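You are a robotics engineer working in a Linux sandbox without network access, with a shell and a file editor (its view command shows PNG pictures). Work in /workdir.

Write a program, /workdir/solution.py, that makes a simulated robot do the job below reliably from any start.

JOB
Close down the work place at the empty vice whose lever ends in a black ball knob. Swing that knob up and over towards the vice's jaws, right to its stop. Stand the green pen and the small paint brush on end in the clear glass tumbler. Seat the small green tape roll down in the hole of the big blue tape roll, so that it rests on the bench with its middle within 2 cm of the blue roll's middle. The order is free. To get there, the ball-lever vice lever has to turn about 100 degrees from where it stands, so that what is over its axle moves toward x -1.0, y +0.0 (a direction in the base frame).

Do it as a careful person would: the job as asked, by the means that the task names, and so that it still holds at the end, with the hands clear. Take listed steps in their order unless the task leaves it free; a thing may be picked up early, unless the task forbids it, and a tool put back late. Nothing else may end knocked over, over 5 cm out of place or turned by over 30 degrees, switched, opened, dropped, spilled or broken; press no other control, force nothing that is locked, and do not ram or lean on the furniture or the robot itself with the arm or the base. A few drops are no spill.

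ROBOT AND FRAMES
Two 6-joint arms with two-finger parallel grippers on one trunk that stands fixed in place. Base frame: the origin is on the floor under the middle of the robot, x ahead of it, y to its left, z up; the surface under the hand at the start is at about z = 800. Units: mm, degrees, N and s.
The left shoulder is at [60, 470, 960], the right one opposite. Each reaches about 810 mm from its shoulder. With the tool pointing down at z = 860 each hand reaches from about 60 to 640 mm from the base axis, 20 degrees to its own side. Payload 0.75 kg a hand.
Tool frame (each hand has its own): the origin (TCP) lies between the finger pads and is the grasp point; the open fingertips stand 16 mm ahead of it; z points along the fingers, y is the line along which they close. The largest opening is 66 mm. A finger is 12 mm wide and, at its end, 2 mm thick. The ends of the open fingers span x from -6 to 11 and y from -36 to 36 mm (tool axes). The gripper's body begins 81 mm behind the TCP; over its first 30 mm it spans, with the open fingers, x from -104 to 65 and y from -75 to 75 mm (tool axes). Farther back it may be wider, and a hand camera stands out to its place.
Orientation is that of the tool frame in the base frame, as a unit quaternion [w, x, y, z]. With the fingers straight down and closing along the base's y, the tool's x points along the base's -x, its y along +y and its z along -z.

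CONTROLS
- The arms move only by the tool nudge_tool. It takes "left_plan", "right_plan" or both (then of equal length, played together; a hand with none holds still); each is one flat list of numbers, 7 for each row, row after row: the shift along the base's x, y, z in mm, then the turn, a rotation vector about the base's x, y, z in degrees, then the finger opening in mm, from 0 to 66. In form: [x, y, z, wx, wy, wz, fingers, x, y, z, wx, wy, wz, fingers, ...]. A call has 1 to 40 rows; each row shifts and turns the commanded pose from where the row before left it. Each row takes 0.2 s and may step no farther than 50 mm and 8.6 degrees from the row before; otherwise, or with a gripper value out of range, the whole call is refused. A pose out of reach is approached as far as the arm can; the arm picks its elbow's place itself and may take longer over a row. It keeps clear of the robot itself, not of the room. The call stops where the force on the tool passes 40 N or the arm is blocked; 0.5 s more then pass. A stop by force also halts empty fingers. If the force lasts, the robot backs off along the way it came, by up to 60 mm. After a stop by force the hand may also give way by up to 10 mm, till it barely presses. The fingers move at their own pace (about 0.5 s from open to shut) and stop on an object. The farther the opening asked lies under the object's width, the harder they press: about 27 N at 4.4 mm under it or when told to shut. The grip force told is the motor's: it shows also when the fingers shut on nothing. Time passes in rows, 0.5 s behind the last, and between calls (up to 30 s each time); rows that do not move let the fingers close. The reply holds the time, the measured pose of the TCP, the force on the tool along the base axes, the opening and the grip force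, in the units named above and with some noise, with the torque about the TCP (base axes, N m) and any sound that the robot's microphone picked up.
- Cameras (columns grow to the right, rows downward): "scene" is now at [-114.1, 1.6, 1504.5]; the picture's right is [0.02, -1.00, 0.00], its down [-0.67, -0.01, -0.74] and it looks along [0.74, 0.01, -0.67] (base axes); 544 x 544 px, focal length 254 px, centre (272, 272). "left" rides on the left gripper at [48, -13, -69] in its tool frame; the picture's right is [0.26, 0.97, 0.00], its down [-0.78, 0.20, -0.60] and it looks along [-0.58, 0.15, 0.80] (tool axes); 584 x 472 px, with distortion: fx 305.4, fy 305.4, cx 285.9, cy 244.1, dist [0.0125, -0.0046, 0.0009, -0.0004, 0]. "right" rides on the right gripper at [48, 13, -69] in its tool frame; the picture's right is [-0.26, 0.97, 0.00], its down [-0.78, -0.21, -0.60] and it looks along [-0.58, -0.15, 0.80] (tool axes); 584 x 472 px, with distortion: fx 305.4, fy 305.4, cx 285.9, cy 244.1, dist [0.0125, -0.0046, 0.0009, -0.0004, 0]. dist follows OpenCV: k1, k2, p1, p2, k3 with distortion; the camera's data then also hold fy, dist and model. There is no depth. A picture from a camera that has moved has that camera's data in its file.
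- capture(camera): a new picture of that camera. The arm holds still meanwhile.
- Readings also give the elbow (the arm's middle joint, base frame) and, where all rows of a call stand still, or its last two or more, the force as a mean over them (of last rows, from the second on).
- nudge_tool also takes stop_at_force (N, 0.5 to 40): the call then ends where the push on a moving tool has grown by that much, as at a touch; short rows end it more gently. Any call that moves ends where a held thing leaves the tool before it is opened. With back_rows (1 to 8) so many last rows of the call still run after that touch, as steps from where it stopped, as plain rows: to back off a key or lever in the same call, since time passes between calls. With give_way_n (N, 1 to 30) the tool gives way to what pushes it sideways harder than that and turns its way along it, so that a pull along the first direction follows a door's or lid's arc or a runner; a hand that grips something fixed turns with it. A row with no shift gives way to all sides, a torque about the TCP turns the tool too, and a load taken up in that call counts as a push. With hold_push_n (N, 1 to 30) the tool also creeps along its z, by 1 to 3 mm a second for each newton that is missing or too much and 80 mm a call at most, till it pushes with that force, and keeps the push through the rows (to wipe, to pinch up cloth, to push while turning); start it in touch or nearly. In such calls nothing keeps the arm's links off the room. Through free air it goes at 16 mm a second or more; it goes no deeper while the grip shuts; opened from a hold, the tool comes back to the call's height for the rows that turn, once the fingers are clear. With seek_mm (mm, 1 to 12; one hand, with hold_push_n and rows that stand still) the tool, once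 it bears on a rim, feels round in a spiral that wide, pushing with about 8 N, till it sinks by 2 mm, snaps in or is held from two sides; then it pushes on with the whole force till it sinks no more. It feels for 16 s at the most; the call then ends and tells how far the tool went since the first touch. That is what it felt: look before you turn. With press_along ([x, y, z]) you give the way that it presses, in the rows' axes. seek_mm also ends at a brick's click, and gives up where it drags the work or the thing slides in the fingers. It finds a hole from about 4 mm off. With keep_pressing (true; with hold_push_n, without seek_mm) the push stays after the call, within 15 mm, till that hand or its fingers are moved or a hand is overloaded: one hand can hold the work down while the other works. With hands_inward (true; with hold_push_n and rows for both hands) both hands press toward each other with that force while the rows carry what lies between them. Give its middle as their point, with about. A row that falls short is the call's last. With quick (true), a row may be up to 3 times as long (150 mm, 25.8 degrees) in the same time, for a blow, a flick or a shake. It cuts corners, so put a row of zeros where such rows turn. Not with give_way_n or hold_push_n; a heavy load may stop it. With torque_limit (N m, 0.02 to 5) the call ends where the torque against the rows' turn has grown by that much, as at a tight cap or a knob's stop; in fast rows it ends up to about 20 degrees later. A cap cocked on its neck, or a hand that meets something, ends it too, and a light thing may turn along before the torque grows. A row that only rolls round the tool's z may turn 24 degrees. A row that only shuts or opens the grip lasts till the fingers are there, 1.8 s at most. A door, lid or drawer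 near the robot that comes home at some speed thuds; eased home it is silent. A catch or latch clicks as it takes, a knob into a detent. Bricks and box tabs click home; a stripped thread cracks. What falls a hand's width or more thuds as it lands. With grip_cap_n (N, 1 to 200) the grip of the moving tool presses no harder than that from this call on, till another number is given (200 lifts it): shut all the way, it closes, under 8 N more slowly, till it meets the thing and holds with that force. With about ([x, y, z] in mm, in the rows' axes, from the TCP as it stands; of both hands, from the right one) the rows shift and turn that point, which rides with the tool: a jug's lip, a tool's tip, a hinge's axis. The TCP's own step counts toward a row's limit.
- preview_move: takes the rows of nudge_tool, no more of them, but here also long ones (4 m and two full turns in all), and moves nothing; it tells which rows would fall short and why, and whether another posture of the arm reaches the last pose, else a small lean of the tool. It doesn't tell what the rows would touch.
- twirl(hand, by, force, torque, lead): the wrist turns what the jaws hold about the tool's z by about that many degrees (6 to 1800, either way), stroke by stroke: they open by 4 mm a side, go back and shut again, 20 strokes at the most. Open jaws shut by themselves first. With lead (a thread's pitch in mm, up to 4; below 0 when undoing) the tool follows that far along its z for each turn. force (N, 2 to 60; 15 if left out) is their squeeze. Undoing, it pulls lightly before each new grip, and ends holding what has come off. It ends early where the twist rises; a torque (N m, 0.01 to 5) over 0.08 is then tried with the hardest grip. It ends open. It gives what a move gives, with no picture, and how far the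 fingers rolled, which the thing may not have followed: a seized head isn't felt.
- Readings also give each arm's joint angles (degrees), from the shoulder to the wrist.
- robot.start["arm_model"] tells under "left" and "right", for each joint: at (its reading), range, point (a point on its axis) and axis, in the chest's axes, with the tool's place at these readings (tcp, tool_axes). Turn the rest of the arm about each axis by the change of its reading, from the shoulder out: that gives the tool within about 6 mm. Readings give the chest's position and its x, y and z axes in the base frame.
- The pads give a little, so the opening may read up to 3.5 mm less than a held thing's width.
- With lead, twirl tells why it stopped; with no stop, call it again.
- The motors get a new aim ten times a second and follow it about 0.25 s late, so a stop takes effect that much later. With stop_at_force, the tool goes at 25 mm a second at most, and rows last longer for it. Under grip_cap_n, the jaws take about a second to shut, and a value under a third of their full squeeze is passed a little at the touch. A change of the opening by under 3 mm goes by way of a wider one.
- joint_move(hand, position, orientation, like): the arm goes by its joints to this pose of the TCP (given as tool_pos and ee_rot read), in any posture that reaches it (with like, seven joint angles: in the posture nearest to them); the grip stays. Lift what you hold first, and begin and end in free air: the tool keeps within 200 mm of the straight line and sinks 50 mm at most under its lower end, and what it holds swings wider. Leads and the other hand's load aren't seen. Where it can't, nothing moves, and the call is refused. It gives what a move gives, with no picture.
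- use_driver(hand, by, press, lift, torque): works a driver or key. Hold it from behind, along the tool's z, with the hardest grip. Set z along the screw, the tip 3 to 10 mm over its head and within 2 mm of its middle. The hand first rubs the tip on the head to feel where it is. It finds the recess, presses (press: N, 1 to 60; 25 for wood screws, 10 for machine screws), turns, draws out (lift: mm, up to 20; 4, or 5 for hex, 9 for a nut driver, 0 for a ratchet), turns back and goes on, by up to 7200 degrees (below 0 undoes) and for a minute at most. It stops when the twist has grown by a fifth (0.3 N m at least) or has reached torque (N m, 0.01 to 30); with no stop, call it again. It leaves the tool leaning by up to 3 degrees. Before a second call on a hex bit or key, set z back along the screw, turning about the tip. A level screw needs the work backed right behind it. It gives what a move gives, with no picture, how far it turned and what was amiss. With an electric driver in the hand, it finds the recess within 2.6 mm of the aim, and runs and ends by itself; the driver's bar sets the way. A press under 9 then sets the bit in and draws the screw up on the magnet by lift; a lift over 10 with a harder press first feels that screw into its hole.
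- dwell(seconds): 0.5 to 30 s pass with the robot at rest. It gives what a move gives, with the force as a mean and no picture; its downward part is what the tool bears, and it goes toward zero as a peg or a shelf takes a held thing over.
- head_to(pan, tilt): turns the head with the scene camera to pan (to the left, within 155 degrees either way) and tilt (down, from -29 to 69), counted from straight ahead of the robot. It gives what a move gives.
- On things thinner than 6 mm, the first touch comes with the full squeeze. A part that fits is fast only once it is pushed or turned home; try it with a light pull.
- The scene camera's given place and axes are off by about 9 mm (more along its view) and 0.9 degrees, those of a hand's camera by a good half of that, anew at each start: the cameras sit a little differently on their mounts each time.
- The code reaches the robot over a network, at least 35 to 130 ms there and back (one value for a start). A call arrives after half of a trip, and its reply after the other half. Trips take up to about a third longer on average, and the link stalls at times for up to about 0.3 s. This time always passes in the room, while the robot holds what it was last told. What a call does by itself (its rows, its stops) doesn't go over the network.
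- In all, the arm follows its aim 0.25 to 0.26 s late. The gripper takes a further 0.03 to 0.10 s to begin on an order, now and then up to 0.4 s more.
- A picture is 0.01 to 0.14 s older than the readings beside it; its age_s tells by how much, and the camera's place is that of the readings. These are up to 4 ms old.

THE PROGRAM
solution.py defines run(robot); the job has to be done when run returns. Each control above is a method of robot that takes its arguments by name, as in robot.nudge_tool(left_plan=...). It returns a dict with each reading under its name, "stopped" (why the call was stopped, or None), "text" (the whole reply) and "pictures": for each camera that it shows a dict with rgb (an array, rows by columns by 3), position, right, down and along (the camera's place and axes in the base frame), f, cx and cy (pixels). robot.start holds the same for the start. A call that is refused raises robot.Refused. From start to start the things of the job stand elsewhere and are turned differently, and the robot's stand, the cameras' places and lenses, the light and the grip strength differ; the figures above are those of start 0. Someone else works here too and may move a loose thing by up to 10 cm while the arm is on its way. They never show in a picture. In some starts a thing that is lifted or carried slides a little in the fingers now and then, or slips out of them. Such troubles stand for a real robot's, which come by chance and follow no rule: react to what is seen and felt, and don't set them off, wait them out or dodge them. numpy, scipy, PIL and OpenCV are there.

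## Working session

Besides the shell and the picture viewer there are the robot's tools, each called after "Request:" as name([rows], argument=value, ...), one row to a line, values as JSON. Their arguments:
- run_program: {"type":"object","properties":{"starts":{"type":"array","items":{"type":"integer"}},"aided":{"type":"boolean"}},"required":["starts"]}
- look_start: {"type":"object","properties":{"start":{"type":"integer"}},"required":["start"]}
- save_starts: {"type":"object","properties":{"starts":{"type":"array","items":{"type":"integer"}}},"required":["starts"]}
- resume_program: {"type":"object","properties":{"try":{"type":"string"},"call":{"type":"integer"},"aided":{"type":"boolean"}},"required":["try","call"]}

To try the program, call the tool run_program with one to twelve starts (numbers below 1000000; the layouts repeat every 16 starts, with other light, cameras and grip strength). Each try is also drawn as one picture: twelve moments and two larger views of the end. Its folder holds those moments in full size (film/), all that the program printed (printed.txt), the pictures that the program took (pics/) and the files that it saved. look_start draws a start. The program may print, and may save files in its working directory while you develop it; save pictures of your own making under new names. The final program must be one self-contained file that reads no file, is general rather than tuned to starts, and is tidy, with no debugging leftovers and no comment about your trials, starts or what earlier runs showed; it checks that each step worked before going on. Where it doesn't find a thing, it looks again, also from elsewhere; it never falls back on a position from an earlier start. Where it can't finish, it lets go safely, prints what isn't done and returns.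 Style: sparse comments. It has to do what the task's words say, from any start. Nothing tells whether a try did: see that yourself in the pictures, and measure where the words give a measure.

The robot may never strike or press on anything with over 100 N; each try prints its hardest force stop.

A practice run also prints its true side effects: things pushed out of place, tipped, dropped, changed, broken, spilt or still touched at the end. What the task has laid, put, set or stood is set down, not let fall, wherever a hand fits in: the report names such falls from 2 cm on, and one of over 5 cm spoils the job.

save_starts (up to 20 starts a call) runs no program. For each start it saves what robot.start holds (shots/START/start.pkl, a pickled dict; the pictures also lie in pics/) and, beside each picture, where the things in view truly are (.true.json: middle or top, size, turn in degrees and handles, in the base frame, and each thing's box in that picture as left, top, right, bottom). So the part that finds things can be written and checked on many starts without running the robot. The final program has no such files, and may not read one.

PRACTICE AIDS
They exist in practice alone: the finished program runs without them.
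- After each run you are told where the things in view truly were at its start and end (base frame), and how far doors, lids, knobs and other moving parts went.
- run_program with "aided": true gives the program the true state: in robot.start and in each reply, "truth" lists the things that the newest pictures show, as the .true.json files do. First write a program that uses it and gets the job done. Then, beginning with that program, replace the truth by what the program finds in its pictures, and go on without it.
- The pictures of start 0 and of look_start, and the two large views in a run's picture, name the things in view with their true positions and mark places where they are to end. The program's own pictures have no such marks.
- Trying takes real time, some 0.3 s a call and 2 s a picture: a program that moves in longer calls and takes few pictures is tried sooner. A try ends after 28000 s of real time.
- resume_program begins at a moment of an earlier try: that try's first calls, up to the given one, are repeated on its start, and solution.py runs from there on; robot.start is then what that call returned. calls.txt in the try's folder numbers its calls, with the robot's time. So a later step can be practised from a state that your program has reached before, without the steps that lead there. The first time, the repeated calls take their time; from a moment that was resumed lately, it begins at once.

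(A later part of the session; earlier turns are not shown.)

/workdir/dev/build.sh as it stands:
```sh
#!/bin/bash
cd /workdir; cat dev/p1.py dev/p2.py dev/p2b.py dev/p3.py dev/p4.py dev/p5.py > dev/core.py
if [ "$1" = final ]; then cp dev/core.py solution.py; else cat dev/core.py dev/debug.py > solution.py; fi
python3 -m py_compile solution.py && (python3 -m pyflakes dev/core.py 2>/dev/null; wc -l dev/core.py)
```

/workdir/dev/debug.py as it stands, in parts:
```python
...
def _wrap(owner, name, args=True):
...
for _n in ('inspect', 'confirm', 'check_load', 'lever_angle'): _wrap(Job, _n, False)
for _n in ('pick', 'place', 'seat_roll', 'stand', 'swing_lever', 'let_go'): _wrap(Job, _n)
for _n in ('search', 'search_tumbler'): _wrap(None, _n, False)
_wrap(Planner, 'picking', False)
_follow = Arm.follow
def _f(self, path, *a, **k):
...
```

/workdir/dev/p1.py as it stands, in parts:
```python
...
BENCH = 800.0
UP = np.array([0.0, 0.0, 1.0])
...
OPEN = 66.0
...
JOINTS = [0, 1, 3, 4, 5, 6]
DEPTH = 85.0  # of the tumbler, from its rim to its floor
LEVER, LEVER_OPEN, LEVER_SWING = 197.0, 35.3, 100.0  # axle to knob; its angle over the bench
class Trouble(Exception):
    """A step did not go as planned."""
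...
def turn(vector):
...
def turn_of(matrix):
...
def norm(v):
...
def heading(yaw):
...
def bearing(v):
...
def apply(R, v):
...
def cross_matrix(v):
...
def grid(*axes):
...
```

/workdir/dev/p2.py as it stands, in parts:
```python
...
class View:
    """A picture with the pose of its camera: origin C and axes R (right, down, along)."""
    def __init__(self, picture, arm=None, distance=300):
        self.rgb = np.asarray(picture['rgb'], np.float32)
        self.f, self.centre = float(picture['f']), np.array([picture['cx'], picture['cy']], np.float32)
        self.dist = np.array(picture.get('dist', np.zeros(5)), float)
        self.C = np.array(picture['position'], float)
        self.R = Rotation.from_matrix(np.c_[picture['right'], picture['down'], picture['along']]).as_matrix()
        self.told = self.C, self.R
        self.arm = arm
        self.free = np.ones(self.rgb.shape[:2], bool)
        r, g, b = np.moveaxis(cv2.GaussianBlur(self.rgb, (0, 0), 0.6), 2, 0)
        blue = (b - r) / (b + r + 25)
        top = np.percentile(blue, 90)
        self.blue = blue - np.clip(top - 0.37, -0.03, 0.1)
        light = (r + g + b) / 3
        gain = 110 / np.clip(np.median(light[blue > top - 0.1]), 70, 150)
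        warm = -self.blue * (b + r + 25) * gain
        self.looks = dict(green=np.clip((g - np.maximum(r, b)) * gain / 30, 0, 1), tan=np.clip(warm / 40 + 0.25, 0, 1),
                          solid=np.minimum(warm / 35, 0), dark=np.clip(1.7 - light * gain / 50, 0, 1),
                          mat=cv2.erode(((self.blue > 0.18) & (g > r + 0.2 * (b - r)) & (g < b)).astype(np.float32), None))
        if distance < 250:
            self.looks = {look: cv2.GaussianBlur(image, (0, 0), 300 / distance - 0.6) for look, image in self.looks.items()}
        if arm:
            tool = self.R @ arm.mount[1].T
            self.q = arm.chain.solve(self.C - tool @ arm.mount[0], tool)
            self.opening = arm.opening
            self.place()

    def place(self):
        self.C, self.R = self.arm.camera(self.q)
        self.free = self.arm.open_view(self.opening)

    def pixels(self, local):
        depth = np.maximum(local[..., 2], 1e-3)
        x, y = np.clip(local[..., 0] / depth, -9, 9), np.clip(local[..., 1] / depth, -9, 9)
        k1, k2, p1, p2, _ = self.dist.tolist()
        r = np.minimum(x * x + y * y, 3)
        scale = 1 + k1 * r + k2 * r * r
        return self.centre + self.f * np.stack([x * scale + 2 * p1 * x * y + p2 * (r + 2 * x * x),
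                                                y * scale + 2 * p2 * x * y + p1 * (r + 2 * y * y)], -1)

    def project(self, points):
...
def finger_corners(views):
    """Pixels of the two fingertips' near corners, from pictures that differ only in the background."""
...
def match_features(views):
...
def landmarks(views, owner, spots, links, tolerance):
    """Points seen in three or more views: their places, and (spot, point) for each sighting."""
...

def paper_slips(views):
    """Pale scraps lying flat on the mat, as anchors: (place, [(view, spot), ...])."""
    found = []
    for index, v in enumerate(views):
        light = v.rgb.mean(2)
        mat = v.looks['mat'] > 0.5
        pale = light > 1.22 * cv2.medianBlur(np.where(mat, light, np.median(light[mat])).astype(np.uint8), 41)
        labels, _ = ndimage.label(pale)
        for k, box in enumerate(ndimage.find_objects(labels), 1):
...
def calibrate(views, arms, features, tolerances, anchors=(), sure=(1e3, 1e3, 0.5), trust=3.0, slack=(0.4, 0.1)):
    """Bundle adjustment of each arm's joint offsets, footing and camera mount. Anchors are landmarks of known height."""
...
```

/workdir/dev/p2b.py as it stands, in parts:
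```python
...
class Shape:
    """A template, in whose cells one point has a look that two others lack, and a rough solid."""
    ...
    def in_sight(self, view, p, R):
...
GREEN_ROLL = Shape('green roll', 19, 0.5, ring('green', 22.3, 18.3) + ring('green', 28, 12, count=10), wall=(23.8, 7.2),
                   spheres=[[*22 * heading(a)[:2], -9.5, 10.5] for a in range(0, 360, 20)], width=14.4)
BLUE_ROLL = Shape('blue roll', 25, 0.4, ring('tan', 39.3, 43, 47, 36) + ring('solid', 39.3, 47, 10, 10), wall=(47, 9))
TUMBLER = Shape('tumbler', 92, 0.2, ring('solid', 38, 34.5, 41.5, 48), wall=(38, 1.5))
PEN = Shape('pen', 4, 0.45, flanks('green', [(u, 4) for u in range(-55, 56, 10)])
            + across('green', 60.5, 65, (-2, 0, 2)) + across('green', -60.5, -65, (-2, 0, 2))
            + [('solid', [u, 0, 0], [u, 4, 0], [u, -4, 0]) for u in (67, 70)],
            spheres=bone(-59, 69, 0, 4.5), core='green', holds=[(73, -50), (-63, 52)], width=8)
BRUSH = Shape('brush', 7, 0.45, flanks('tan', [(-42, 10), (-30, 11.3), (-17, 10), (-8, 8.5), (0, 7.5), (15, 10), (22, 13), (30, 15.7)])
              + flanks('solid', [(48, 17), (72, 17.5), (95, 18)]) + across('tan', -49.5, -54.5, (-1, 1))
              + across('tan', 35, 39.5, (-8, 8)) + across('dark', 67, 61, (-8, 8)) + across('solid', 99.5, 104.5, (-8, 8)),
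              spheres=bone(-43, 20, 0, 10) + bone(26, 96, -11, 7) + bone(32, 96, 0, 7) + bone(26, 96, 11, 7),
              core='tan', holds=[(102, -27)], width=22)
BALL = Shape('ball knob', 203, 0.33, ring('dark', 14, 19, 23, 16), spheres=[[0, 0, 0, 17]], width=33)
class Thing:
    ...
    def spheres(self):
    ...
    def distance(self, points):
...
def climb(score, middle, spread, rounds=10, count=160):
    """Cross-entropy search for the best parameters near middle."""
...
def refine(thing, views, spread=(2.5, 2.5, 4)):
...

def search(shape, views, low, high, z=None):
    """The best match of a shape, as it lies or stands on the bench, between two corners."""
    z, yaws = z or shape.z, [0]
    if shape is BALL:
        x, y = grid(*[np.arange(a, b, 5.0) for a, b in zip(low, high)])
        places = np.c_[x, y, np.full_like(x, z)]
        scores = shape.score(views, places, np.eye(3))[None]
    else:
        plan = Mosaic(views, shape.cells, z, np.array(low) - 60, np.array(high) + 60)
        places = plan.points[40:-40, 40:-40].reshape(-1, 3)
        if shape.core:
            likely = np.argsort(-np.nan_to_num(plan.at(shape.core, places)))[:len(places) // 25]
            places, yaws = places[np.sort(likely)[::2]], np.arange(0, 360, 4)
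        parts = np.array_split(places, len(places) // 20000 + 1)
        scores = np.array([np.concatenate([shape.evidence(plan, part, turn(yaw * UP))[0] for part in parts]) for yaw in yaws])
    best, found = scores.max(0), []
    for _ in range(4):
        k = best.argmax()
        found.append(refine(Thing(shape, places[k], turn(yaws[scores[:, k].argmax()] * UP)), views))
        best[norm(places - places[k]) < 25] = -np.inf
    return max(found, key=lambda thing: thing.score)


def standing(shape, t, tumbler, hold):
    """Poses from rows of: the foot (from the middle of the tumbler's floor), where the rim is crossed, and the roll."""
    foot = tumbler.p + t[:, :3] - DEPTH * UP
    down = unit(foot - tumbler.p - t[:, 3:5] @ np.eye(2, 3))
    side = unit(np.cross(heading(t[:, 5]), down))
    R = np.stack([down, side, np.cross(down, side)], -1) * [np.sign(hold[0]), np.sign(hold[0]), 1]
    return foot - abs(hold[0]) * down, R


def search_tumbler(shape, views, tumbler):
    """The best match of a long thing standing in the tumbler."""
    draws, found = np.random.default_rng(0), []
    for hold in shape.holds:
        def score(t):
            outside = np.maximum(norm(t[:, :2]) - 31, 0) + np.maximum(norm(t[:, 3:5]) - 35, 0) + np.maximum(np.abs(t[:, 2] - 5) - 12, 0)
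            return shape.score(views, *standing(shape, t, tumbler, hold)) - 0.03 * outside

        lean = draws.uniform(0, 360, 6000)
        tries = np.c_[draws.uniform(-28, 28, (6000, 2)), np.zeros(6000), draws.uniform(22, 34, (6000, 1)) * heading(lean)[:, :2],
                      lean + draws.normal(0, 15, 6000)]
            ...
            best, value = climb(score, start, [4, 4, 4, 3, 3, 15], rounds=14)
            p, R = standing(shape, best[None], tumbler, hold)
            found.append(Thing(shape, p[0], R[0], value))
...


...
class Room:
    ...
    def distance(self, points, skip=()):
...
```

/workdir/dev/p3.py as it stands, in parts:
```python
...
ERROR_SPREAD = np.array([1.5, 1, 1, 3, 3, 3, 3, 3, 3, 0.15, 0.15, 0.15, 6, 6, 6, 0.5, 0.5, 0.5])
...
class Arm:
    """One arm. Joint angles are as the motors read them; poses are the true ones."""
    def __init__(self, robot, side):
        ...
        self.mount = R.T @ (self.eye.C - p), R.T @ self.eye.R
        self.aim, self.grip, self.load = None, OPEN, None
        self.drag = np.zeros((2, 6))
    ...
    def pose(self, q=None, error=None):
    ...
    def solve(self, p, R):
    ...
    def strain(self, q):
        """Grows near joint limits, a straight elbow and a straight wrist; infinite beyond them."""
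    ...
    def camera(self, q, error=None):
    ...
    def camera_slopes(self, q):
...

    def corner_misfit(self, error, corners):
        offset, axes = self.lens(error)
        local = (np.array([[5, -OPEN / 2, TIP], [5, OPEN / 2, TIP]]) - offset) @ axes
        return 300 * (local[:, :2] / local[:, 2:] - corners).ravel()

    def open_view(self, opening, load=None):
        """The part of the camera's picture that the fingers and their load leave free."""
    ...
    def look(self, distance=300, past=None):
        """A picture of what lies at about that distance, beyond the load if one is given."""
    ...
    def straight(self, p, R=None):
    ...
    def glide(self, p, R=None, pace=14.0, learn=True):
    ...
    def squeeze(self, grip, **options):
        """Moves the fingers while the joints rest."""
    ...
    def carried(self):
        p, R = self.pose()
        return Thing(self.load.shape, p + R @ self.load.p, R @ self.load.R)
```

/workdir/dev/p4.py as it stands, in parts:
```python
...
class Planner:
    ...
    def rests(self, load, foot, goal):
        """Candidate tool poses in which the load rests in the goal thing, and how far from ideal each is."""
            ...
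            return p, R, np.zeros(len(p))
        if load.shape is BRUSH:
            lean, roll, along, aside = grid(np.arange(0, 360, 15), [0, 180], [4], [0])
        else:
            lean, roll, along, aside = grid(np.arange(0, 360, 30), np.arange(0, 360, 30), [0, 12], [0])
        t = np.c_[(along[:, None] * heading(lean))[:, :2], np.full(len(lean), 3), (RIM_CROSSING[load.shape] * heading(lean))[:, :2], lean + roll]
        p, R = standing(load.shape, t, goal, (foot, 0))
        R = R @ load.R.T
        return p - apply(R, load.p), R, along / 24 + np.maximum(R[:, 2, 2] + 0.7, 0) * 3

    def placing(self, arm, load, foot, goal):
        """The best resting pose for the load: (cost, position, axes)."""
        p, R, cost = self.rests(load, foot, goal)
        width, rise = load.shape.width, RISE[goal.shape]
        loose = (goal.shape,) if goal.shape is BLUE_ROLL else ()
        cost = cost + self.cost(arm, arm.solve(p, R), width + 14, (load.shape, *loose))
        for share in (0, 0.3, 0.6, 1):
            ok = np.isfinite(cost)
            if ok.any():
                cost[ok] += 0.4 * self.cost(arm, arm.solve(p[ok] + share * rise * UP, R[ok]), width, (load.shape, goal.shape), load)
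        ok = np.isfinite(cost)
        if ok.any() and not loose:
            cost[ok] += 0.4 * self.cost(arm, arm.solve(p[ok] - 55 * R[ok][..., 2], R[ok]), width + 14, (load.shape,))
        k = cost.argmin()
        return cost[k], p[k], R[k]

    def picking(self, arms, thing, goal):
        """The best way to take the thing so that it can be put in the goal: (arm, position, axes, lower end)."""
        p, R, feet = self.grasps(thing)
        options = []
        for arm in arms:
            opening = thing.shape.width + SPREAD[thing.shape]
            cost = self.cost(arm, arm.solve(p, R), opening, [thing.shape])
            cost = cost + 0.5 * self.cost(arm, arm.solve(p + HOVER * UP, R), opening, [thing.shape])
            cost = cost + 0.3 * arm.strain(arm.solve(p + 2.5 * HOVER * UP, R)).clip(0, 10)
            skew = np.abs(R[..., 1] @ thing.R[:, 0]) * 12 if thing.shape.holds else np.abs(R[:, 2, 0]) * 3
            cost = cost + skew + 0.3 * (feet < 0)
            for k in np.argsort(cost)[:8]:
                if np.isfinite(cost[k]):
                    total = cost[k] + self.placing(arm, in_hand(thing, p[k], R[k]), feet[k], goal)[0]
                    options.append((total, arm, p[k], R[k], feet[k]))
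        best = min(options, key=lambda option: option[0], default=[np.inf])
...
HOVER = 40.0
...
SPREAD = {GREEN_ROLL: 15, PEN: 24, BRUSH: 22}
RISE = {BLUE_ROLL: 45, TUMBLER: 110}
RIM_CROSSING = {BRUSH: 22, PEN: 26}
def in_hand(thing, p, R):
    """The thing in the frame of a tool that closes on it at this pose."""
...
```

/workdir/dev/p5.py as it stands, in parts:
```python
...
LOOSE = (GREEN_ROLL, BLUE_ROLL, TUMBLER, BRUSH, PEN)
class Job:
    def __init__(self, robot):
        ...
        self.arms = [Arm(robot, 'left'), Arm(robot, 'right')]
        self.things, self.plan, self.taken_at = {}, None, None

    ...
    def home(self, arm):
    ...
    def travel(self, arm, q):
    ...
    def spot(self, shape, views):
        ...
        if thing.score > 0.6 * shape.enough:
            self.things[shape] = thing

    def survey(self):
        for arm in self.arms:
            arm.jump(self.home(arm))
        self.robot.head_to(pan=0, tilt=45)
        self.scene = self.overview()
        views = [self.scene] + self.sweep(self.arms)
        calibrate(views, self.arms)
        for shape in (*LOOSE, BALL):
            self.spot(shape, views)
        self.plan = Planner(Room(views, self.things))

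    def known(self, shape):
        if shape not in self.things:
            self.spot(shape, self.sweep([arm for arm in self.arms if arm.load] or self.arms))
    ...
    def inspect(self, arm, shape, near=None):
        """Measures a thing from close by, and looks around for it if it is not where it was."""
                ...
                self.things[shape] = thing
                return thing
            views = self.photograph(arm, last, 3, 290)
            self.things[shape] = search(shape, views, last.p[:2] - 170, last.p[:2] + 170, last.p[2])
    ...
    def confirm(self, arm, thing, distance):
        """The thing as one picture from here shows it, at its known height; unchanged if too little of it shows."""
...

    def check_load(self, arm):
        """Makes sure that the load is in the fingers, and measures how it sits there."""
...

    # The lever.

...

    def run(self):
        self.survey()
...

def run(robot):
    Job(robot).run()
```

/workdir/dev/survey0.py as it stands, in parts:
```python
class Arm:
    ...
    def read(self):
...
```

```bash
cd /workdir; python3 - <<'E'
s=open('dev/p1.py').read()
s=s.replace("DEPTH = 85.0","DEPTH = 81.0")
open('dev/p1.py','w').write(s)

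s=open('dev/p2.py').read()
s=s[:s.index("def paper_slips(")]+'''def calibrate(views, arms, features, tolerances, anchors=()):
    """Bundle adjustment of each arm's joint offsets, footing and camera mount.

    Anchors are landmarks of known height: (place, [(view, spot), ...])."""
    owner, spots, links = features
    count, size = len(views), len(ERROR_SPREAD)
    spread = np.concatenate([np.tile(ERROR_SPREAD, len(arms))] + [np.repeat((0.4, 0.1) if v.arm else (12, 1), 3) for v in views])
    state = np.concatenate([arm.error for arm in arms] + [v.slack for v in views])
    own_part = size * len(arms)

    def settle():
        """Poses the views from the state; returns how their poses change with it."""
        chain = np.c_[np.zeros((6 * count, own_part)), np.eye(6 * count)]
        for k, arm in enumerate(arms):
            arm.error = state[size * k:size * (k + 1)]
            index = [i for i, v in enumerate(views) if v.arm is arm]
            for i, slope in zip(index, arm.camera_slopes(np.array([views[i].q for i in index]))):
                chain[6 * i:6 * i + 6, size * k:size * (k + 1)] = slope
        for v, slack in zip(views, state[own_part:].reshape(-1, 6)):
            v.place(slack)
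        return sparse.csr_matrix(chain)

    settle()
    for tolerance in tolerances:
        points, sightings = landmarks(views, owner, spots, links, tolerance)
        cam, spot, which = owner[sightings[:, 0]], spots[sightings[:, 0]], sightings[:, 1]
        plain = len(points)
        for place, seen in anchors:
            cam, spot = np.r_[cam, [i for i, _ in seen]], np.vstack([spot, [s for _, s in seen]])
            which, points = np.r_[which, [len(points)] * len(seen)], np.vstack([points, place])
        given, anchored = points, np.outer(np.arange(len(points)) >= plain, UP)
        columns = np.c_[6 * cam[:, None] + np.arange(6), 6 * count + 3 * which[:, None] + np.arange(3)]
        for _ in range(6):
            chain = settle()
            C, R = np.array([v.C for v in views])[cam], np.array([v.R for v in views])[cam]
            local = apply(np.swapaxes(R, 1, 2), points[which] - C)
            flat = local[:, :2] / local[:, 2:]
            miss = flat - spot
            weight = np.where(which < plain, 500, 1200) / np.sqrt(1 + (norm(miss) * 4 / tolerance) ** 2)
            D = np.concatenate([np.tile(np.eye(2), (len(flat), 1, 1)), -flat[:, :, None]], 2)
            by_point = D @ np.swapaxes(R, 1, 2) * (weight / local[:, 2])[:, None, None]
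            J = np.concatenate([-by_point, np.radians(by_point @ cross_matrix(points[which] - C)), by_point], 2)
            A = sparse.csr_matrix((J.ravel(), (np.repeat(np.arange(2 * len(J)), 9), np.repeat(columns, 2, 0).ravel())))
            A = A @ sparse.block_diag([chain, sparse.identity(points.size)])
            H, pull = np.diag(spread ** -2.0), state / spread ** 2
            for k, arm in enumerate(arms):
                part = slice(size * k + 12, size * (k + 1))
                misfit = arm.corner_misfit(state[part])
                slope = np.array([arm.corner_misfit(state[part] + 0.01 * e) - misfit for e in np.eye(6)]) / 0.01
                H[part, part] += slope @ slope.T
                pull[part] += slope @ misfit
            hold = (1e-4 + anchored * 3 / (1 + (points - given) ** 2 / 4)).ravel()
            H = A.T @ A + sparse.block_diag([H, sparse.diags(hold)])
            step = spsolve(H.tocsc(), A.T @ (miss * weight[:, None]).ravel() + np.r_[pull, hold * (points - given).ravel()])
            state, points = state - step[:len(state)], points - step[len(state):].reshape(-1, 3)
    settle()
'''
old=s[s.index("        if arm:\n            tool ="):s.index("    def pixels(")]
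new='''        if arm:
            tool = self.R @ arm.mount[1].T
            self.q = arm.chain.solve(self.C - tool @ arm.mount[0], tool)
        self.place(np.zeros(6))

    def place(self, slack):
        C, R = self.arm.camera(self.q) if self.arm else self.told
        self.C, self.R, self.slack = C + slack[:3], turn(slack[3:]) @ R, slack

'''
s=s.replace(old,new)
open('dev/p2.py','w').write(s)

s=open('dev/p3.py').read()
s=s.replace('''    def corner_misfit(self, error, corners):''','''    def sight_fingers(self, views):
        """Places the camera on the gripper by where it sees the open fingertips."""
        self.corners = self.eye.flat(finger_corners(views))
        self.error[12:15] = least_squares(lambda shift: self.corner_misfit(np.r_[shift, 0, 0, 0]), np.zeros(3)).x
        for v in views:
            v.free = self.open_view(OPEN)

    def corner_misfit(self, error):''').replace("local[:, 2:] - corners)","local[:, 2:] - self.corners)")
s=s.replace("self.aim, self.grip, self.load = None, OPEN, None","self.aim, self.grip, self.load, self.corners = None, OPEN, None, None")
s=s.replace("return Thing(self.load.shape, p + R @ self.load.p, R @ self.load.R)","return Thing(self.load.shape, p + R @ self.load.p, R @ self.load.R)")
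open('dev/p3.py','w').write(s)

s=open('dev/p2b.py').read()
s=s.replace("PEN = Shape('pen', 4,","PEN = Shape('pen', 4.5,")
s=s.replace("def standing(shape, t, tumbler, hold):","def standing(t, tumbler, end):")
s=s.replace("[np.sign(hold[0]), np.sign(hold[0]), 1]","[np.sign(end), np.sign(end), 1]").replace("abs(hold[0]) * down","abs(end) * down")
s=s.replace("for hold in shape.holds:","for end, _ in shape.holds:").replace("standing(shape, t, tumbler, hold)","standing(t, tumbler, end)").replace("standing(shape, best[None], tumbler, hold)","standing(best[None], tumbler, end)")
s=s.replace("np.maximum(norm(t[:, :2]) - 31, 0)","np.maximum(norm(t[:, :2]) - 33, 0)")
s=s.replace('''def search(shape, views, low''','''def anchor(thing, views):
    """The thing as a landmark of known height."""
    shown = [(i, v) for i, v in enumerate(views) if v.arm and thing.shape.in_sight(v, thing.p, thing.R) > 0.95]
    fits = [(i, v, refine(thing, [v], (1.5, 1.5, 1e-3))) for i, v in shown]
    return np.r_[thing.p[:2], thing.shape.z], [(i, v.flat(v.project(fit.p))[0]) for i, v, fit in fits if fit.sure]


def search(shape, views, low''')
open('dev/p2b.py','w').write(s)

s=open('dev/p4.py').read()
old=s[s.index("        if load.shape is BRUSH:\n"):s.index("    def picking(")]
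new='''        if load.shape is BRUSH:
            lean = np.arange(0.0, 360, 15)
            feet, rolls = 4 * heading(lean), [0, 180]
        else:
            lean, along, aside = grid(np.arange(0.0, 360, 15), np.arange(-4, 23, 5), np.arange(-16, 17, 8))
            feet, rolls = along[:, None] * heading(lean) + aside[:, None] * heading(lean + 90), np.arange(0, 360, 20)
        t = np.c_[feet[:, :2], np.full(len(lean), 2), RIM_CROSSING[load.shape] * heading(lean)[:, :2], lean]
        cost = (np.maximum(norm(feet) - 14, 0) / 8) ** 2 + np.abs(norm(t[:, :2] - t[:, 3:5]) - 18) / 20
        other = self.room.things.get(PEN if load.shape is BRUSH else BRUSH)
        if other and norm(other.p - goal.p) < 60:
            p, R = standing(t, goal, foot)
            points = p[:, None, None] + (load.shape.spheres[:, :3] @ np.swapaxes(R, 1, 2))[:, None] + np.arange(0, 110, 10)[:, None, None] * UP
            gap = (other.distance(points) - load.shape.spheres[:, 3]).min((1, 2))
            cost = cost + 5 * np.maximum(1 - gap / 10, 0) ** 2
        best = [cost.argmin()] if load.shape is BRUSH and False else []
        for direction in np.unique(lean):
            own = np.nonzero(lean == direction)[0]
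            best.append(own[cost[own].argmin()])
        k, roll = grid(np.array(best)[np.argsort(cost[best])], rolls)
        p, R = standing(t[k] + roll[:, None] * np.eye(6)[5], goal, foot)
        R = R @ load.R.T
        return p - apply(R, load.p), R, cost[k] + 3 * np.maximum(R[:, 2, 2] + 0.7, 0)

    def placing(self, arm, load, foot, goal):
        """The best pose in which to let go of the load: (cost, position, axes)."""
        p, R, cost = self.rests(load, foot, goal)
        width, rise = load.shape.width, RISE[goal.shape]
        stages = [(0.3 * rise * UP, width), (0.6 * rise * UP, width), (rise * UP, width)]
        if goal.shape is TUMBLER:
            stages.append((-55 * R[..., 2], width + 14))
        skip = [load.shape, BLUE_ROLL] if goal.shape is BLUE_ROLL else [load.shape]
        cost = cost + self.cost(arm, arm.solve(p, R), width + 14, skip)
        for shift, opening in stages:
            ok = np.isfinite(cost)
            if ok.any():
                cost[ok] += 0.4 * self.cost(arm, arm.solve((p + shift)[ok], R[ok]), opening, skip)
        k = cost.argmin()
        return cost[k], p[k], R[k]

'''
new=new.replace("best = [cost.argmin()] if load.shape is BRUSH and False else []","best = []").replace("grid(np.array(best)[np.argsort(cost[best])], rolls)","grid(best, rolls)")
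s=s.replace(old,new)
open('dev/p4.py','w').write(s)

s=open('dev/p5.py').read()
s=s.replace('''        calibrate(views, self.arms)
        for shape in (*LOOSE, BALL):
            self.spot(shape, views)
''','''        for arm in self.arms:
            arm.sight_fingers([v for v in views if v.arm is arm])
        features = match_features(views)
        calibrate(views, self.arms, features, (0.08, 0.05, 0.025, 0.012, 0.008))
        for shape in LOOSE:
            self.spot(shape, views)
        anchors = [anchor(thing, views) for thing in self.things.values()]
        calibrate(views, self.arms, features, (0.012, 0.008), [a for a in anchors if len(a[1]) > 1])
        for shape, thing in self.things.items():
            self.things[shape] = refine(Thing(shape, np.r_[thing.p[:2], shape.z], thing.R), views)
        self.spot(BALL, views)
''')
old=s[s.index("    def check_load("):s.index("    # The lever.")]
new='''    def holds(self, arm):
        return bool(arm.load) and 0.45 * arm.load.shape.width < arm.opening < 1.3 * arm.load.shape.width + 2

    def check_load(self, arm):
        """Makes sure that the load is in the fingers, and measures how it sits there."""
        load = arm.load
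        if not self.holds(arm):
            raise Trouble(f'the {load.shape.name} is not in the hand')
        view, (p, R), pad = arm.look(100), arm.pose(), 11 * UP
        pivots = np.array([[0, 1, 0], np.cross([0, 1, 0], load.R[:, 0]) if load.shape.holds else [1, 0, 0]])

        def seat(t):
            spin = turn(t[:, 3:] @ pivots)
            return apply(spin, load.p - pad) + pad + t[:, :3], spin @ load.R

        def score(t):
            where, axes = seat(t)
            return load.shape.score([view], p + where @ R.T, R @ axes) - 0.004 * np.square(t / [4, 0.5, 2, 5, 2]).sum(1)

        best, value = climb(score, np.zeros(5), [4, 1, 2, 6, 2], 12)
        where, axes = seat(best[None])
        if value > 0.7 * load.shape.enough:
            arm.load = Thing(load.shape, where[0], axes[0], value)
        return Thing(load.shape, where[0], axes[0], value)

    def pick(self, shape, goal):
        arm, p, R, _ = self.plan.picking(self.arms, self.known(shape), self.known(goal))
        arm.grip = OPEN
        thing = self.inspect(arm, shape, arm.solve(p, R))
        arm, p, R, self.foot = self.plan.picking([arm], thing, self.known(goal))
        arm.grip = shape.width + SPREAD[shape]
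        self.travel(arm, arm.solve(p + HOVER * UP, R))
        arm.settle(p + HOVER * UP, R, 2)
        seen = self.confirm(arm, thing, 135)
        swivel = turn(turn_of(seen.R @ thing.R.T) * (seen.R[:, 0] @ thing.R[:, 0] > 0))
        p, R, thing = seen.p + swivel @ (p - thing.p), swivel @ R, Thing(shape, seen.p, swivel @ thing.R)
        arm.glide(p + 7 * UP, R)
        arm.settle(p + 7 * UP, R)
        arm.glide(p, R)
        if arm.settle(p, R, 0.8, 2) > 5:
            raise Trouble(f'the fingers did not get down to the {shape.name}')
        self.taken_at = arm.pose()
        arm.squeeze(0)
        arm.load = in_hand(thing, *self.taken_at)
        del self.things[shape]
        arm.glide(p + HOVER * UP, R)
        self.check_load(arm)
        return arm

    def let_go(self, arm, wider):
        self.things[arm.load.shape] = arm.carried()
        arm.grip, arm.load = arm.load.shape.width + wider, None
        arm.squeeze(arm.grip)

    def place(self, arm, goal):
        _, p, R = self.plan.placing(arm, arm.load, self.foot, self.known(goal))
        rise = RISE[goal] * UP
        near = arm.solve(p + rise, R)
        target = self.inspect(arm, goal, near if np.isfinite(near).all() else None)
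        cost, p, R = self.plan.placing(arm, arm.load, self.foot, target)
        if not np.isfinite(cost):
            raise Trouble(f'no way to reach the {goal.name}')
        rest = p + R @ arm.load.p, R @ arm.load.R
        self.travel(arm, arm.solve(p + rise, R))
        self.check_load(arm)
        R = rest[1] @ arm.load.R.T
        p = rest[0] - R @ arm.load.p
        arm.settle(p + rise, R, 2)
        if goal is BLUE_ROLL:
            p = p + self.confirm(arm, target, 135).p - target.p
        arm.glide(p + 20 * UP, R)
        arm.settle(p + 20 * UP, R)
        arm.glide(p, R, 8)
        arm.settle(p, R, 1.5, 1)
        if goal is TUMBLER:
            self.confirm(arm, target, 100)
        self.let_go(arm, 4 if goal is BLUE_ROLL else 14)
        arm.glide(arm.pose()[0] + (rise if goal is BLUE_ROLL else -55 * R[:, 2]))
        return arm

    def is_put(self, arm, shape, goal):
        """Looks at the goal from close by: is the thing in it?"""
        arm.grip = OPEN
        target = self.inspect(arm, goal)
        if goal is BLUE_ROLL:
            thing = search(shape, self.close_views, target.p[:2] - 25, target.p[:2] + 25, target.p[2] - 6)
            done = thing.sure and norm((thing.p - target.p)[:2]) < 12 and thing.p[2] < target.p[2] - 2
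        else:
            thing = search_tumbler(shape, self.close_views, target)
            done = thing.score > 0.7 * shape.enough
        if done or thing.sure:
            self.things[shape] = thing
        return done

    def put(self, shape, goal):
        arm = next((arm for arm in self.arms if arm.load), None)
        if not arm and shape in self.handled and self.is_put(self.handled[shape], shape, goal):
            return
        arm = self.handled[shape] = arm or self.pick(shape, goal)
        self.place(arm, goal)
        if not self.is_put(arm, shape, goal):
            raise Trouble(f'the {shape.name} is not in the {goal.name}')

'''
s=s.replace(old,new)
s=s.replace("                self.things[shape] = thing\n                return thing\n","                self.things[shape], self.close_views = thing, views\n                return thing\n")
s=s.replace("self.things, self.plan, self.taken_at = {}, None, None","self.things, self.handled = {}, {}\n        self.plan = self.close_views = self.taken_at = self.foot = None")
s=s.replace("< 0.25:\n            return thing","< 0.15:\n            return thing")
old=s[s.index("    def run(self):"):s.index("def run(robot):")]
new='''    # Keeping on.

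    def recover(self):
        """Lifts the hands out of where they got stuck, and forgets a load that is gone."""
        for arm in self.arms:
            if arm.load and not self.holds(arm):
                lost, arm.load = arm.carried(), None
                self.things[lost.shape] = Thing(lost.shape, np.r_[lost.p[:2], lost.shape.z], turn(bearing(lost.R[:, 0]) * UP))
            if not arm.load and arm.grip == 0:
                arm.squeeze(arm.opening + 20)
            p, R = arm.pose()
            ways = [p + rise * UP for rise in (RISE[TUMBLER], 70, 40)] if p[2] < BENCH + 170 else []
            for way in ways + [p - 50 * R[:, 2]] * (self.plan.gap(arm, arm.q, arm.opening) < 10):
                if np.isfinite(arm.strain(arm.straight(way))).all():
                    arm.glide(way, learn=False)
                    break

    def attempt(self, step, *things):
        for _ in range(2):
            try:
                step(*things)
                return True
            except Trouble as trouble:
                print(trouble)
                self.recover()
        return False

    def run(self):
        self.survey()
        for shape, goal in ((GREEN_ROLL, BLUE_ROLL), (BRUSH, TUMBLER), (PEN, TUMBLER)):
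            self.attempt(self.put, shape, goal)
        self.attempt(self.swing_lever)
        for arm in self.arms:
            self.travel(arm, self.home(arm))


'''
s=s.replace(old,new)
open('dev/p5.py','w').write(s)
s=open('dev/debug.py').read()
s=s.replace("('pick', 'place', 'seat_roll', 'stand', 'swing_lever', 'let_go')","('pick', 'place', 'is_put', 'swing_lever', 'let_go', 'recover')")
s=s.replace("_wrap(Planner, 'picking', False)","_wrap(Planner, 'picking', False)\n_wrap(Arm, 'carried', False)")
open('dev/debug.py','w').write(s)
E
cat > dev/off.py <<'E'
import pickle,numpy as np,json,sys,time,os
import cv2
np.set_printoptions(precision=2,suppress=True,linewidth=200)
def truth(s):
    T={}
    for c in ['scene','left','right']:
        for t in json.load(open(f'shots/{s%16}/pics/000_{c}.true.json'))['things']: T.setdefault(t['name'],t)
    return T
def load(S,s):
    d=pickle.load(open(f'runs/006_start{s}/log.pkl','rb'))
    class R: start=d['start']
    arms={k:S.Arm(R,k) for k in ['left','right']}
    views=[S.View(d['log'][0]['pic'])]
    for e in d['log'][2:]:
        arms[e['side']].reply=e['read']; views.append(S.View(e['pic'],arms[e['side']]))
    for a in arms.values(): a.sight_fingers([v for v in views if v.arm is a])
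    return views,list(arms.values())
def loadcal(S,s):
    views,arms=load(S,s)
    poses,errs,P,n=pickle.load(open(f'dev/cal{s}.pkl','rb'))
    for a,e in zip(arms,errs): a.error=e
    for v,(C,R) in zip(views,poses): v.C,v.R=C,R
    return views,arms
E
dev/build.sh; export OMP_NUM_THREADS=1 OPENBLAS_NUM_THREADS=1; python3 dev/t4.py 3 8 2>&1 | grep -v -i "warn\|def pitch"
```

```text
1251 dev/core.py
3 l t 0 gap 41 s0.0 > c0.0 p 0 gap 33 J5  40 | r t33 gap 36 s0.2 > c0.0 p44 gap 48 J5  59 | r t 5 gap 48 s0.0 > c1.6 p68 gap 36 J5  91 | lever l 2.9 [ 33.  56.  35. -47.  28.  64.] [ 59.  11.  99. -58.  49.  81.] 4s
8 l t 0 gap 48 s0.0 > c0.0 p 0 gap 40 J5  53 | r t 5 gap  8 s0.0 > c1.2 p72 gap 29 J5  80 | r t33 gap 30 s0.0 > c0.3 p45 gap 29 J5  39 | lever l 3.8 [ 22.  57.  39.  79.  23. -39.] [ 55.  11.  97. -52.  47.  36.] 4s
```

Request:
run_program(starts=[3,5], aided=true)

```text
start 3: the program ran to its end; ended at 7 s after 6 calls; force stops 0; side effects: none; picture: runs/009_start3/film.png
truly, at the start (base frame, mm): ball-lever vice lever middle [620.0, 113.0, 924.0], turned to 100.0 degrees (shut 0.0, open 100.0); green pen middle [419.0, -120.0, 804.0], turned 29.0 degrees; tumbler middle [294.0, -99.0, 846.0], turned 12.0 degrees; paint brush middle [271.0, -269.0, 806.0], turned 73.0 degrees; insulating tape middle [254.0, 438.0, 809.0], turned -168.0 degrees; ball-lever vice jaw middle [433.0, 113.0, 879.0], slid to -12.0 (shut -14.0, open 2.0); masking tape middle [261.0, 236.0, 812.0], turned 180.0 degrees; insulation slip middle [394.0, 165.0, 800.0], turned 170.0 degrees; wound stator middle [478.0, 408.0, 898.0], turned -179.0 degrees; wound stator middle [522.0, 409.0, 935.0], turned 91.0 degrees; wound stator middle [434.0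, 409.0, 861.0], turned 179.0 degrees; wound stator middle [566.0, 408.0, 972.0], turned -90.0 degrees; wound stator middle [390.0, 408.0, 824.0], turned -89.0 degrees; wound stator middle [522.0, 409.0, 861.0], turned 178.0 degrees; wound stator middle [566.0, 407.0, 898.0], turned 90.0 degrees; wound stator middle [478.0, 407.0, 824.0], turned 179.0 degrees
truly, at the end (base frame, mm): ball-lever vice lever middle [620.0, 113.0, 924.0], turned to 100.0 degrees (shut 0.0, open 100.0); green pen middle [419.0, -120.0, 804.0], turned 29.0 degrees; tumbler middle [294.0, -99.0, 846.0], turned 12.0 degrees; paint brush middle [271.0, -269.0, 806.0], turned 73.0 degrees; insulating tape middle [254.0, 438.0, 809.0], turned -168.0 degrees; wound stator middle [427.0, 499.0, 861.0], turned -91.0 degrees; wound stator middle [471.0, 500.0, 898.0], turned -88.0 degrees; wound stator middle [383.0, 500.0, 824.0], turned -90.0 degrees; wound stator middle [434.0, 409.0, 861.0], turned 179.0 degrees; wound stator middle [478.0, 408.0, 898.0], turned -179.0 degrees; wound stator middle [514.0, 500.0, 935.0], turned 179.0 degrees; wound stator middle [390.0, 408.0, 824.0], turned -89.0 degrees; wound stator middle [522.0, 409.0, 935.0], turned 91.0 degrees; slotted stator middle [391.0, -610.0, 908.0], turned -117.0 degrees; wound stator middle [558.0, 500.0, 972.0], turned -92.0 degrees; wound stator middle [471.0, 500.0, 824.0], turned 178.0 degrees
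truly, parts that move: ball-lever vice lever turns from 0 (shut) to 100 (open) degrees: 100 at the start, 100 to 100 on the way, 100 at the end; ball-lever vice jaw slides from -14 (shut) to 2 (open) mm: -12 at the start, -12 to -12 on the way, -12 at the end
Traceback (most recent call last):
  File "solution.py", line 1015, in survey
    views = [self.scene] + self.sweep(self.arms)
                           ~~~~~~~~~~^^^^^^^^^^^
  File "solution.py", line 1001, in sweep
    views.append(arm.look(past=arm.load))
                 ~~~~~~~~^^^^^^^^^^^^^^^
  File "solution.py", line 1313, in _l
    _views.append(dict(call=_state['calls'], side=self.side, q=v.q, opening=v.opening, args=a[:1], load=self.load and (self.load.shape.name, self.load.p, self.load.R)))
                                                                            ^^^^^^^^^
AttributeError: 'View' object has no attribute 'opening'

start 5: the program ran to its end; ended at 6 s after 6 calls; force stops 0; side effects: none; picture: runs/009_start5/film.png
truly, at the start (base frame, mm): ball-lever vice lever middle [620.0, -87.0, 924.0], turned to 100.0 degrees (shut 0.0, open 100.0); green pen middle [401.0, -229.0, 804.0], turned -71.0 degrees; tumbler middle [278.0, -183.0, 846.0], turned 166.0 degrees; paint brush middle [331.0, -391.0, 806.0], turned 71.0 degrees; insulating tape middle [240.0, 210.0, 809.0], turned -142.0 degrees; bare core middle [511.0, 536.0, 908.0], turned -167.0 degrees; bare core middle [524.0, 439.0, 908.0], turned -104.0 degrees; ball-lever vice jaw middle [433.0, -87.0, 879.0], slid to -12.0 (shut -14.0, open 2.0); wound stator middle [514.0, 300.0, 935.0], turned 179.0 degrees; wound stator middle [471.0, 300.0, 898.0], turned -88.0 degrees; bare core middle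 [511.0, 537.0, 877.0], turned -110.0 degrees; bare core middle [522.0, 438.0, 877.0], turned -170.0 degrees; wound stator middle [558.0, 300.0, 972.0], turned -92.0 degrees; wound stator middle [427.0, 299.0, 861.0], turned -91.0 degrees; slot tamper middle [387.0, 519.0, 802.0], turned -90.0 degrees; bare core middle [601.0, 520.0, 939.0], turned -115.0 degrees
truly, at the end (base frame, mm): ball-lever vice lever middle [620.0, -87.0, 924.0], turned to 100.0 degrees (shut 0.0, open 100.0); green pen middle [401.0, -229.0, 804.0], turned -71.0 degrees; tumbler middle [278.0, -183.0, 846.0], turned 166.0 degrees; paint brush middle [331.0, -391.0, 806.0], turned 71.0 degrees; insulating tape middle [240.0, 210.0, 809.0], turned -142.0 degrees; bare core middle [511.0, 536.0, 908.0], turned -167.0 degrees; slot tamper middle [387.0, 519.0, 802.0], turned -90.0 degrees; bare core middle [524.0, 439.0, 908.0], turned -104.0 degrees; bare core middle [511.0, 537.0, 877.0], turned -110.0 degrees; wound stator middle [427.0, 299.0, 861.0], turned -91.0 degrees; wound stator middle [471.0, 300.0, 898.0], turned -88.0 degrees; insulation slip middle [411.0, 387.0, 800.0], turned -155.0 degrees; bare core middle [522.0, 438.0, 877.0], turned -170.0 degrees; wound stator middle [383.0, 300.0, 824.0], turned -90.0 degrees; wound stator middle [514.0, 300.0, 935.0], turned 179.0 degrees; bare core middle [514.0, 536.0, 846.0], turned -149.0 degrees
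truly, parts that move: ball-lever vice lever turns from 0 (shut) to 100 (open) degrees: 100 at the start, 100 to 100 on the way, 100 at the end; ball-lever vice jaw slides from -14 (shut) to 2 (open) mm: -12 at the start, -12 to -12 on the way, -12 at the end
Traceback (most recent call last):
  File "solution.py", line 1015, in survey
    views = [self.scene] + self.sweep(self.arms)
                           ~~~~~~~~~~^^^^^^^^^^^
  File "solution.py", line 1001, in sweep
    views.append(arm.look(past=arm.load))
                 ~~~~~~~~^^^^^^^^^^^^^^^
  File "solution.py", line 1313, in _l
    _views.append(dict(call=_state['calls'], side=self.side, q=v.q, opening=v.opening, args=a[:1], load=self.load and (self.load.shape.name, self.load.p, self.load.R)))
                                                                            ^^^^^^^^^
AttributeError: 'View' object has no attribute 'opening'
```

```bash
cd /workdir && ls dev runs && cat dev/build.sh && cat dev/debug.py && wc -l dev/p*.py
```

```text
dev:
a.png
anc1.pkl
anc10.pkl
anc11.pkl
anc12.pkl
anc2.pkl
anc3.pkl
anc4.pkl
anc5.pkl
anc6.pkl
anc7.pkl
anc8.pkl
anc9.pkl
b.png
ba.py
ball.py
base0.py
build.sh
cal1.pkl
cal10.pkl
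cal11.pkl
cal12.pkl
cal2.pkl
cal3.pkl
cal4.pkl
cal5.pkl
cal6.pkl
cal7.pkl
cal8.pkl
cal9.pkl
core.py
crop.py
crop2.py
debug.py
det1.pkl
det10.pkl
det11.pkl
det12.pkl
det2.pkl
det3.pkl
det4.pkl
det5.pkl
det6.pkl
det7.pkl
det8.pkl
det9.pkl
feat.py
fit.py
fkchk.py
fr.py
fr2.py
geo.py
h1.png
h10.png
h11.png
h12.png
h2.png
h3.png
h4.png
h5.png
h6.png
h7.png
h8.png
h9.png
m0.png
m1.png
m2.png
m3.png
mask.png
mont.py
off.py
ortho0.py
p1.py
p2.py
p2b.py
p3.py
p4.py
p5.py
sfm.py
sheet.py
survey0.py
t.py
t2.py
t3.py
t4.py
t5.py
tab.py
tips.py
v.py
vice.py

runs:
002_start1
003_start0
004_start0
004_start16
005_start0
006_start1
006_start10
006_start11
006_start12
006_start2
006_start3
006_start4
006_start5
006_start6
006_start7
006_start8
006_start9
007_start3
008_start3
009_start3
009_start5
#!/bin/bash
cd /workdir; cat dev/p1.py dev/p2.py dev/p2b.py dev/p3.py dev/p4.py dev/p5.py > dev/core.py
if [ "$1" = final ]; then cp dev/core.py solution.py; else cat dev/core.py dev/debug.py > solution.py; fi
python3 -m py_compile solution.py && (python3 -m pyflakes dev/core.py 2>/dev/null; wc -l dev/core.py)


# ================= development logging (not part of the final program)
import functools, pickle, time, traceback
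_log = open('dbg.txt', 'w'); _state = dict(calls=0, truth={}, job=None)
np.set_printoptions(precision=1, suppress=True, linewidth=220)
def _say(*a): print('%3d' % _state['calls'], *a, file=_log, flush=True)
def _fmt(v):
    if isinstance(v, Thing): return '<%s %s ax%s s%.2f>' % (v.shape.name, v.p, (v.R[:, 0] * 100).round().astype(int), v.score)
    if isinstance(v, Shape): return v.name
    if isinstance(v, Arm): return v.side
    if isinstance(v, (tuple, list)): return '(' + ' '.join(_fmt(x) for x in v) + ')' if len(v) < 7 else '[%d]' % len(v)
    if isinstance(v, np.ndarray): return str(v) if v.size <= 6 else '#'
    if isinstance(v, float): return '%.2f' % v
    return str(v) if isinstance(v, (int, str, bool, type(None))) else '.'
def _wrap(owner, name, args=True):
    f = getattr(owner, name) if owner else globals()[name]
    @functools.wraps(f)
    def g(*a, **k):
        try: r = f(*a, **k)
        except Exception as e:
            _say(name, 'RAISED', repr(e)[:200]); raise
        _say(name, _fmt(a[1:] if owner else a) if args else '', '->', _fmt(r)); return r
    setattr(owner, name, g) if owner else globals().__setitem__(name, g)
for _n in ('inspect', 'confirm', 'check_load', 'lever_angle'): _wrap(Job, _n, False)
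for _n in ('pick', 'place', 'is_put', 'swing_lever', 'let_go', 'recover'): _wrap(Job, _n)
for _n in ('search', 'search_tumbler'): _wrap(None, _n, False)
_wrap(Planner, 'picking', False)
_wrap(Arm, 'carried', False)
_follow = Arm.follow
def _f(self, path, *a, **k):
    try: _follow(self, path, *a, **k)
    finally:
        goal = np.atleast_2d(path)[-1]; r = self.reply
        if _state['job'].plan and np.isfinite(goal).all():
            _say('  move', self.side[0], self.pose()[0].round(), 'err', self.pose()[0] - self.pose(goal)[0], 'dq', ((self.q - goal) * 10).round().astype(int), 'F', np.round(r[self.side + '_ft_force']).astype(int), 'o', self.opening, 't', r['clock'])
Arm.follow = _f
_squeeze = Arm.squeeze
def _s(self, *a, **k):
    p = self.pose()[0]; _squeeze(self, *a, **k)
    _say('  squeeze', a, 'o', self.opening, 'gf', self.reply[self.side + '_gripper_force'], 'shift', self.pose()[0] - p)
Arm.squeeze = _s
class _Robot:
    def __init__(self, robot): self.robot, self.start = robot, robot.start
    def __getattr__(self, name):
        f = getattr(self.robot, name)
        def g(**k):
            _state['calls'] += 1; r = f(**k)
            if r.get('stopped'): _say('STOPPED', r['stopped'])
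            if 'ound' in r.get('text', '') and name != 'capture': _say('TEXT', [l for l in r['text'].split('\n') if 'ound' in l])
            for t in r.get('truth') or []:
                if t['name'] in ('green pen', 'paint brush', 'tumbler', 'insulating tape', 'masking tape', 'ball-lever vice lever'):
                    now = (t['centre'], t.get('tilt'), t.get('yaw'), t.get('foot_top_z'), t.get('now'))
                    if _state['truth'].get(t['name']) != now: _say('  TRUE', t['name'], *now)
                    _state['truth'][t['name']] = now
            return r
        return g
_views = []
_look = Arm.look
def _l(self, *a, **k):
    v = _look(self, *a, **k)
    _views.append(dict(call=_state['calls'], side=self.side, q=v.q, opening=v.opening, args=a[:1], load=self.load and (self.load.shape.name, self.load.p, self.load.R)))
    return v
Arm.look = _l
def run(robot):
    job = _state['job'] = Job(_Robot(robot)); t = time.time()
    try: job.run()
    except Exception: traceback.print_exc(limit=-3); traceback.print_exc(file=_log)
    pickle.dump(dict(views=_views, errors=[a.error for a in job.arms], start={k: v for k, v in robot.start.items()}), open('dbg.pkl', 'wb'))
    _say('errors', *[a.error for a in job.arms], 'real %.0f s' % (time.time() - t))
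  113 dev/p1.py
  202 dev/p2.py
  248 dev/p2b.py
  193 dev/p3.py
  205 dev/p4.py
  290 dev/p5.py
 1251 total
```

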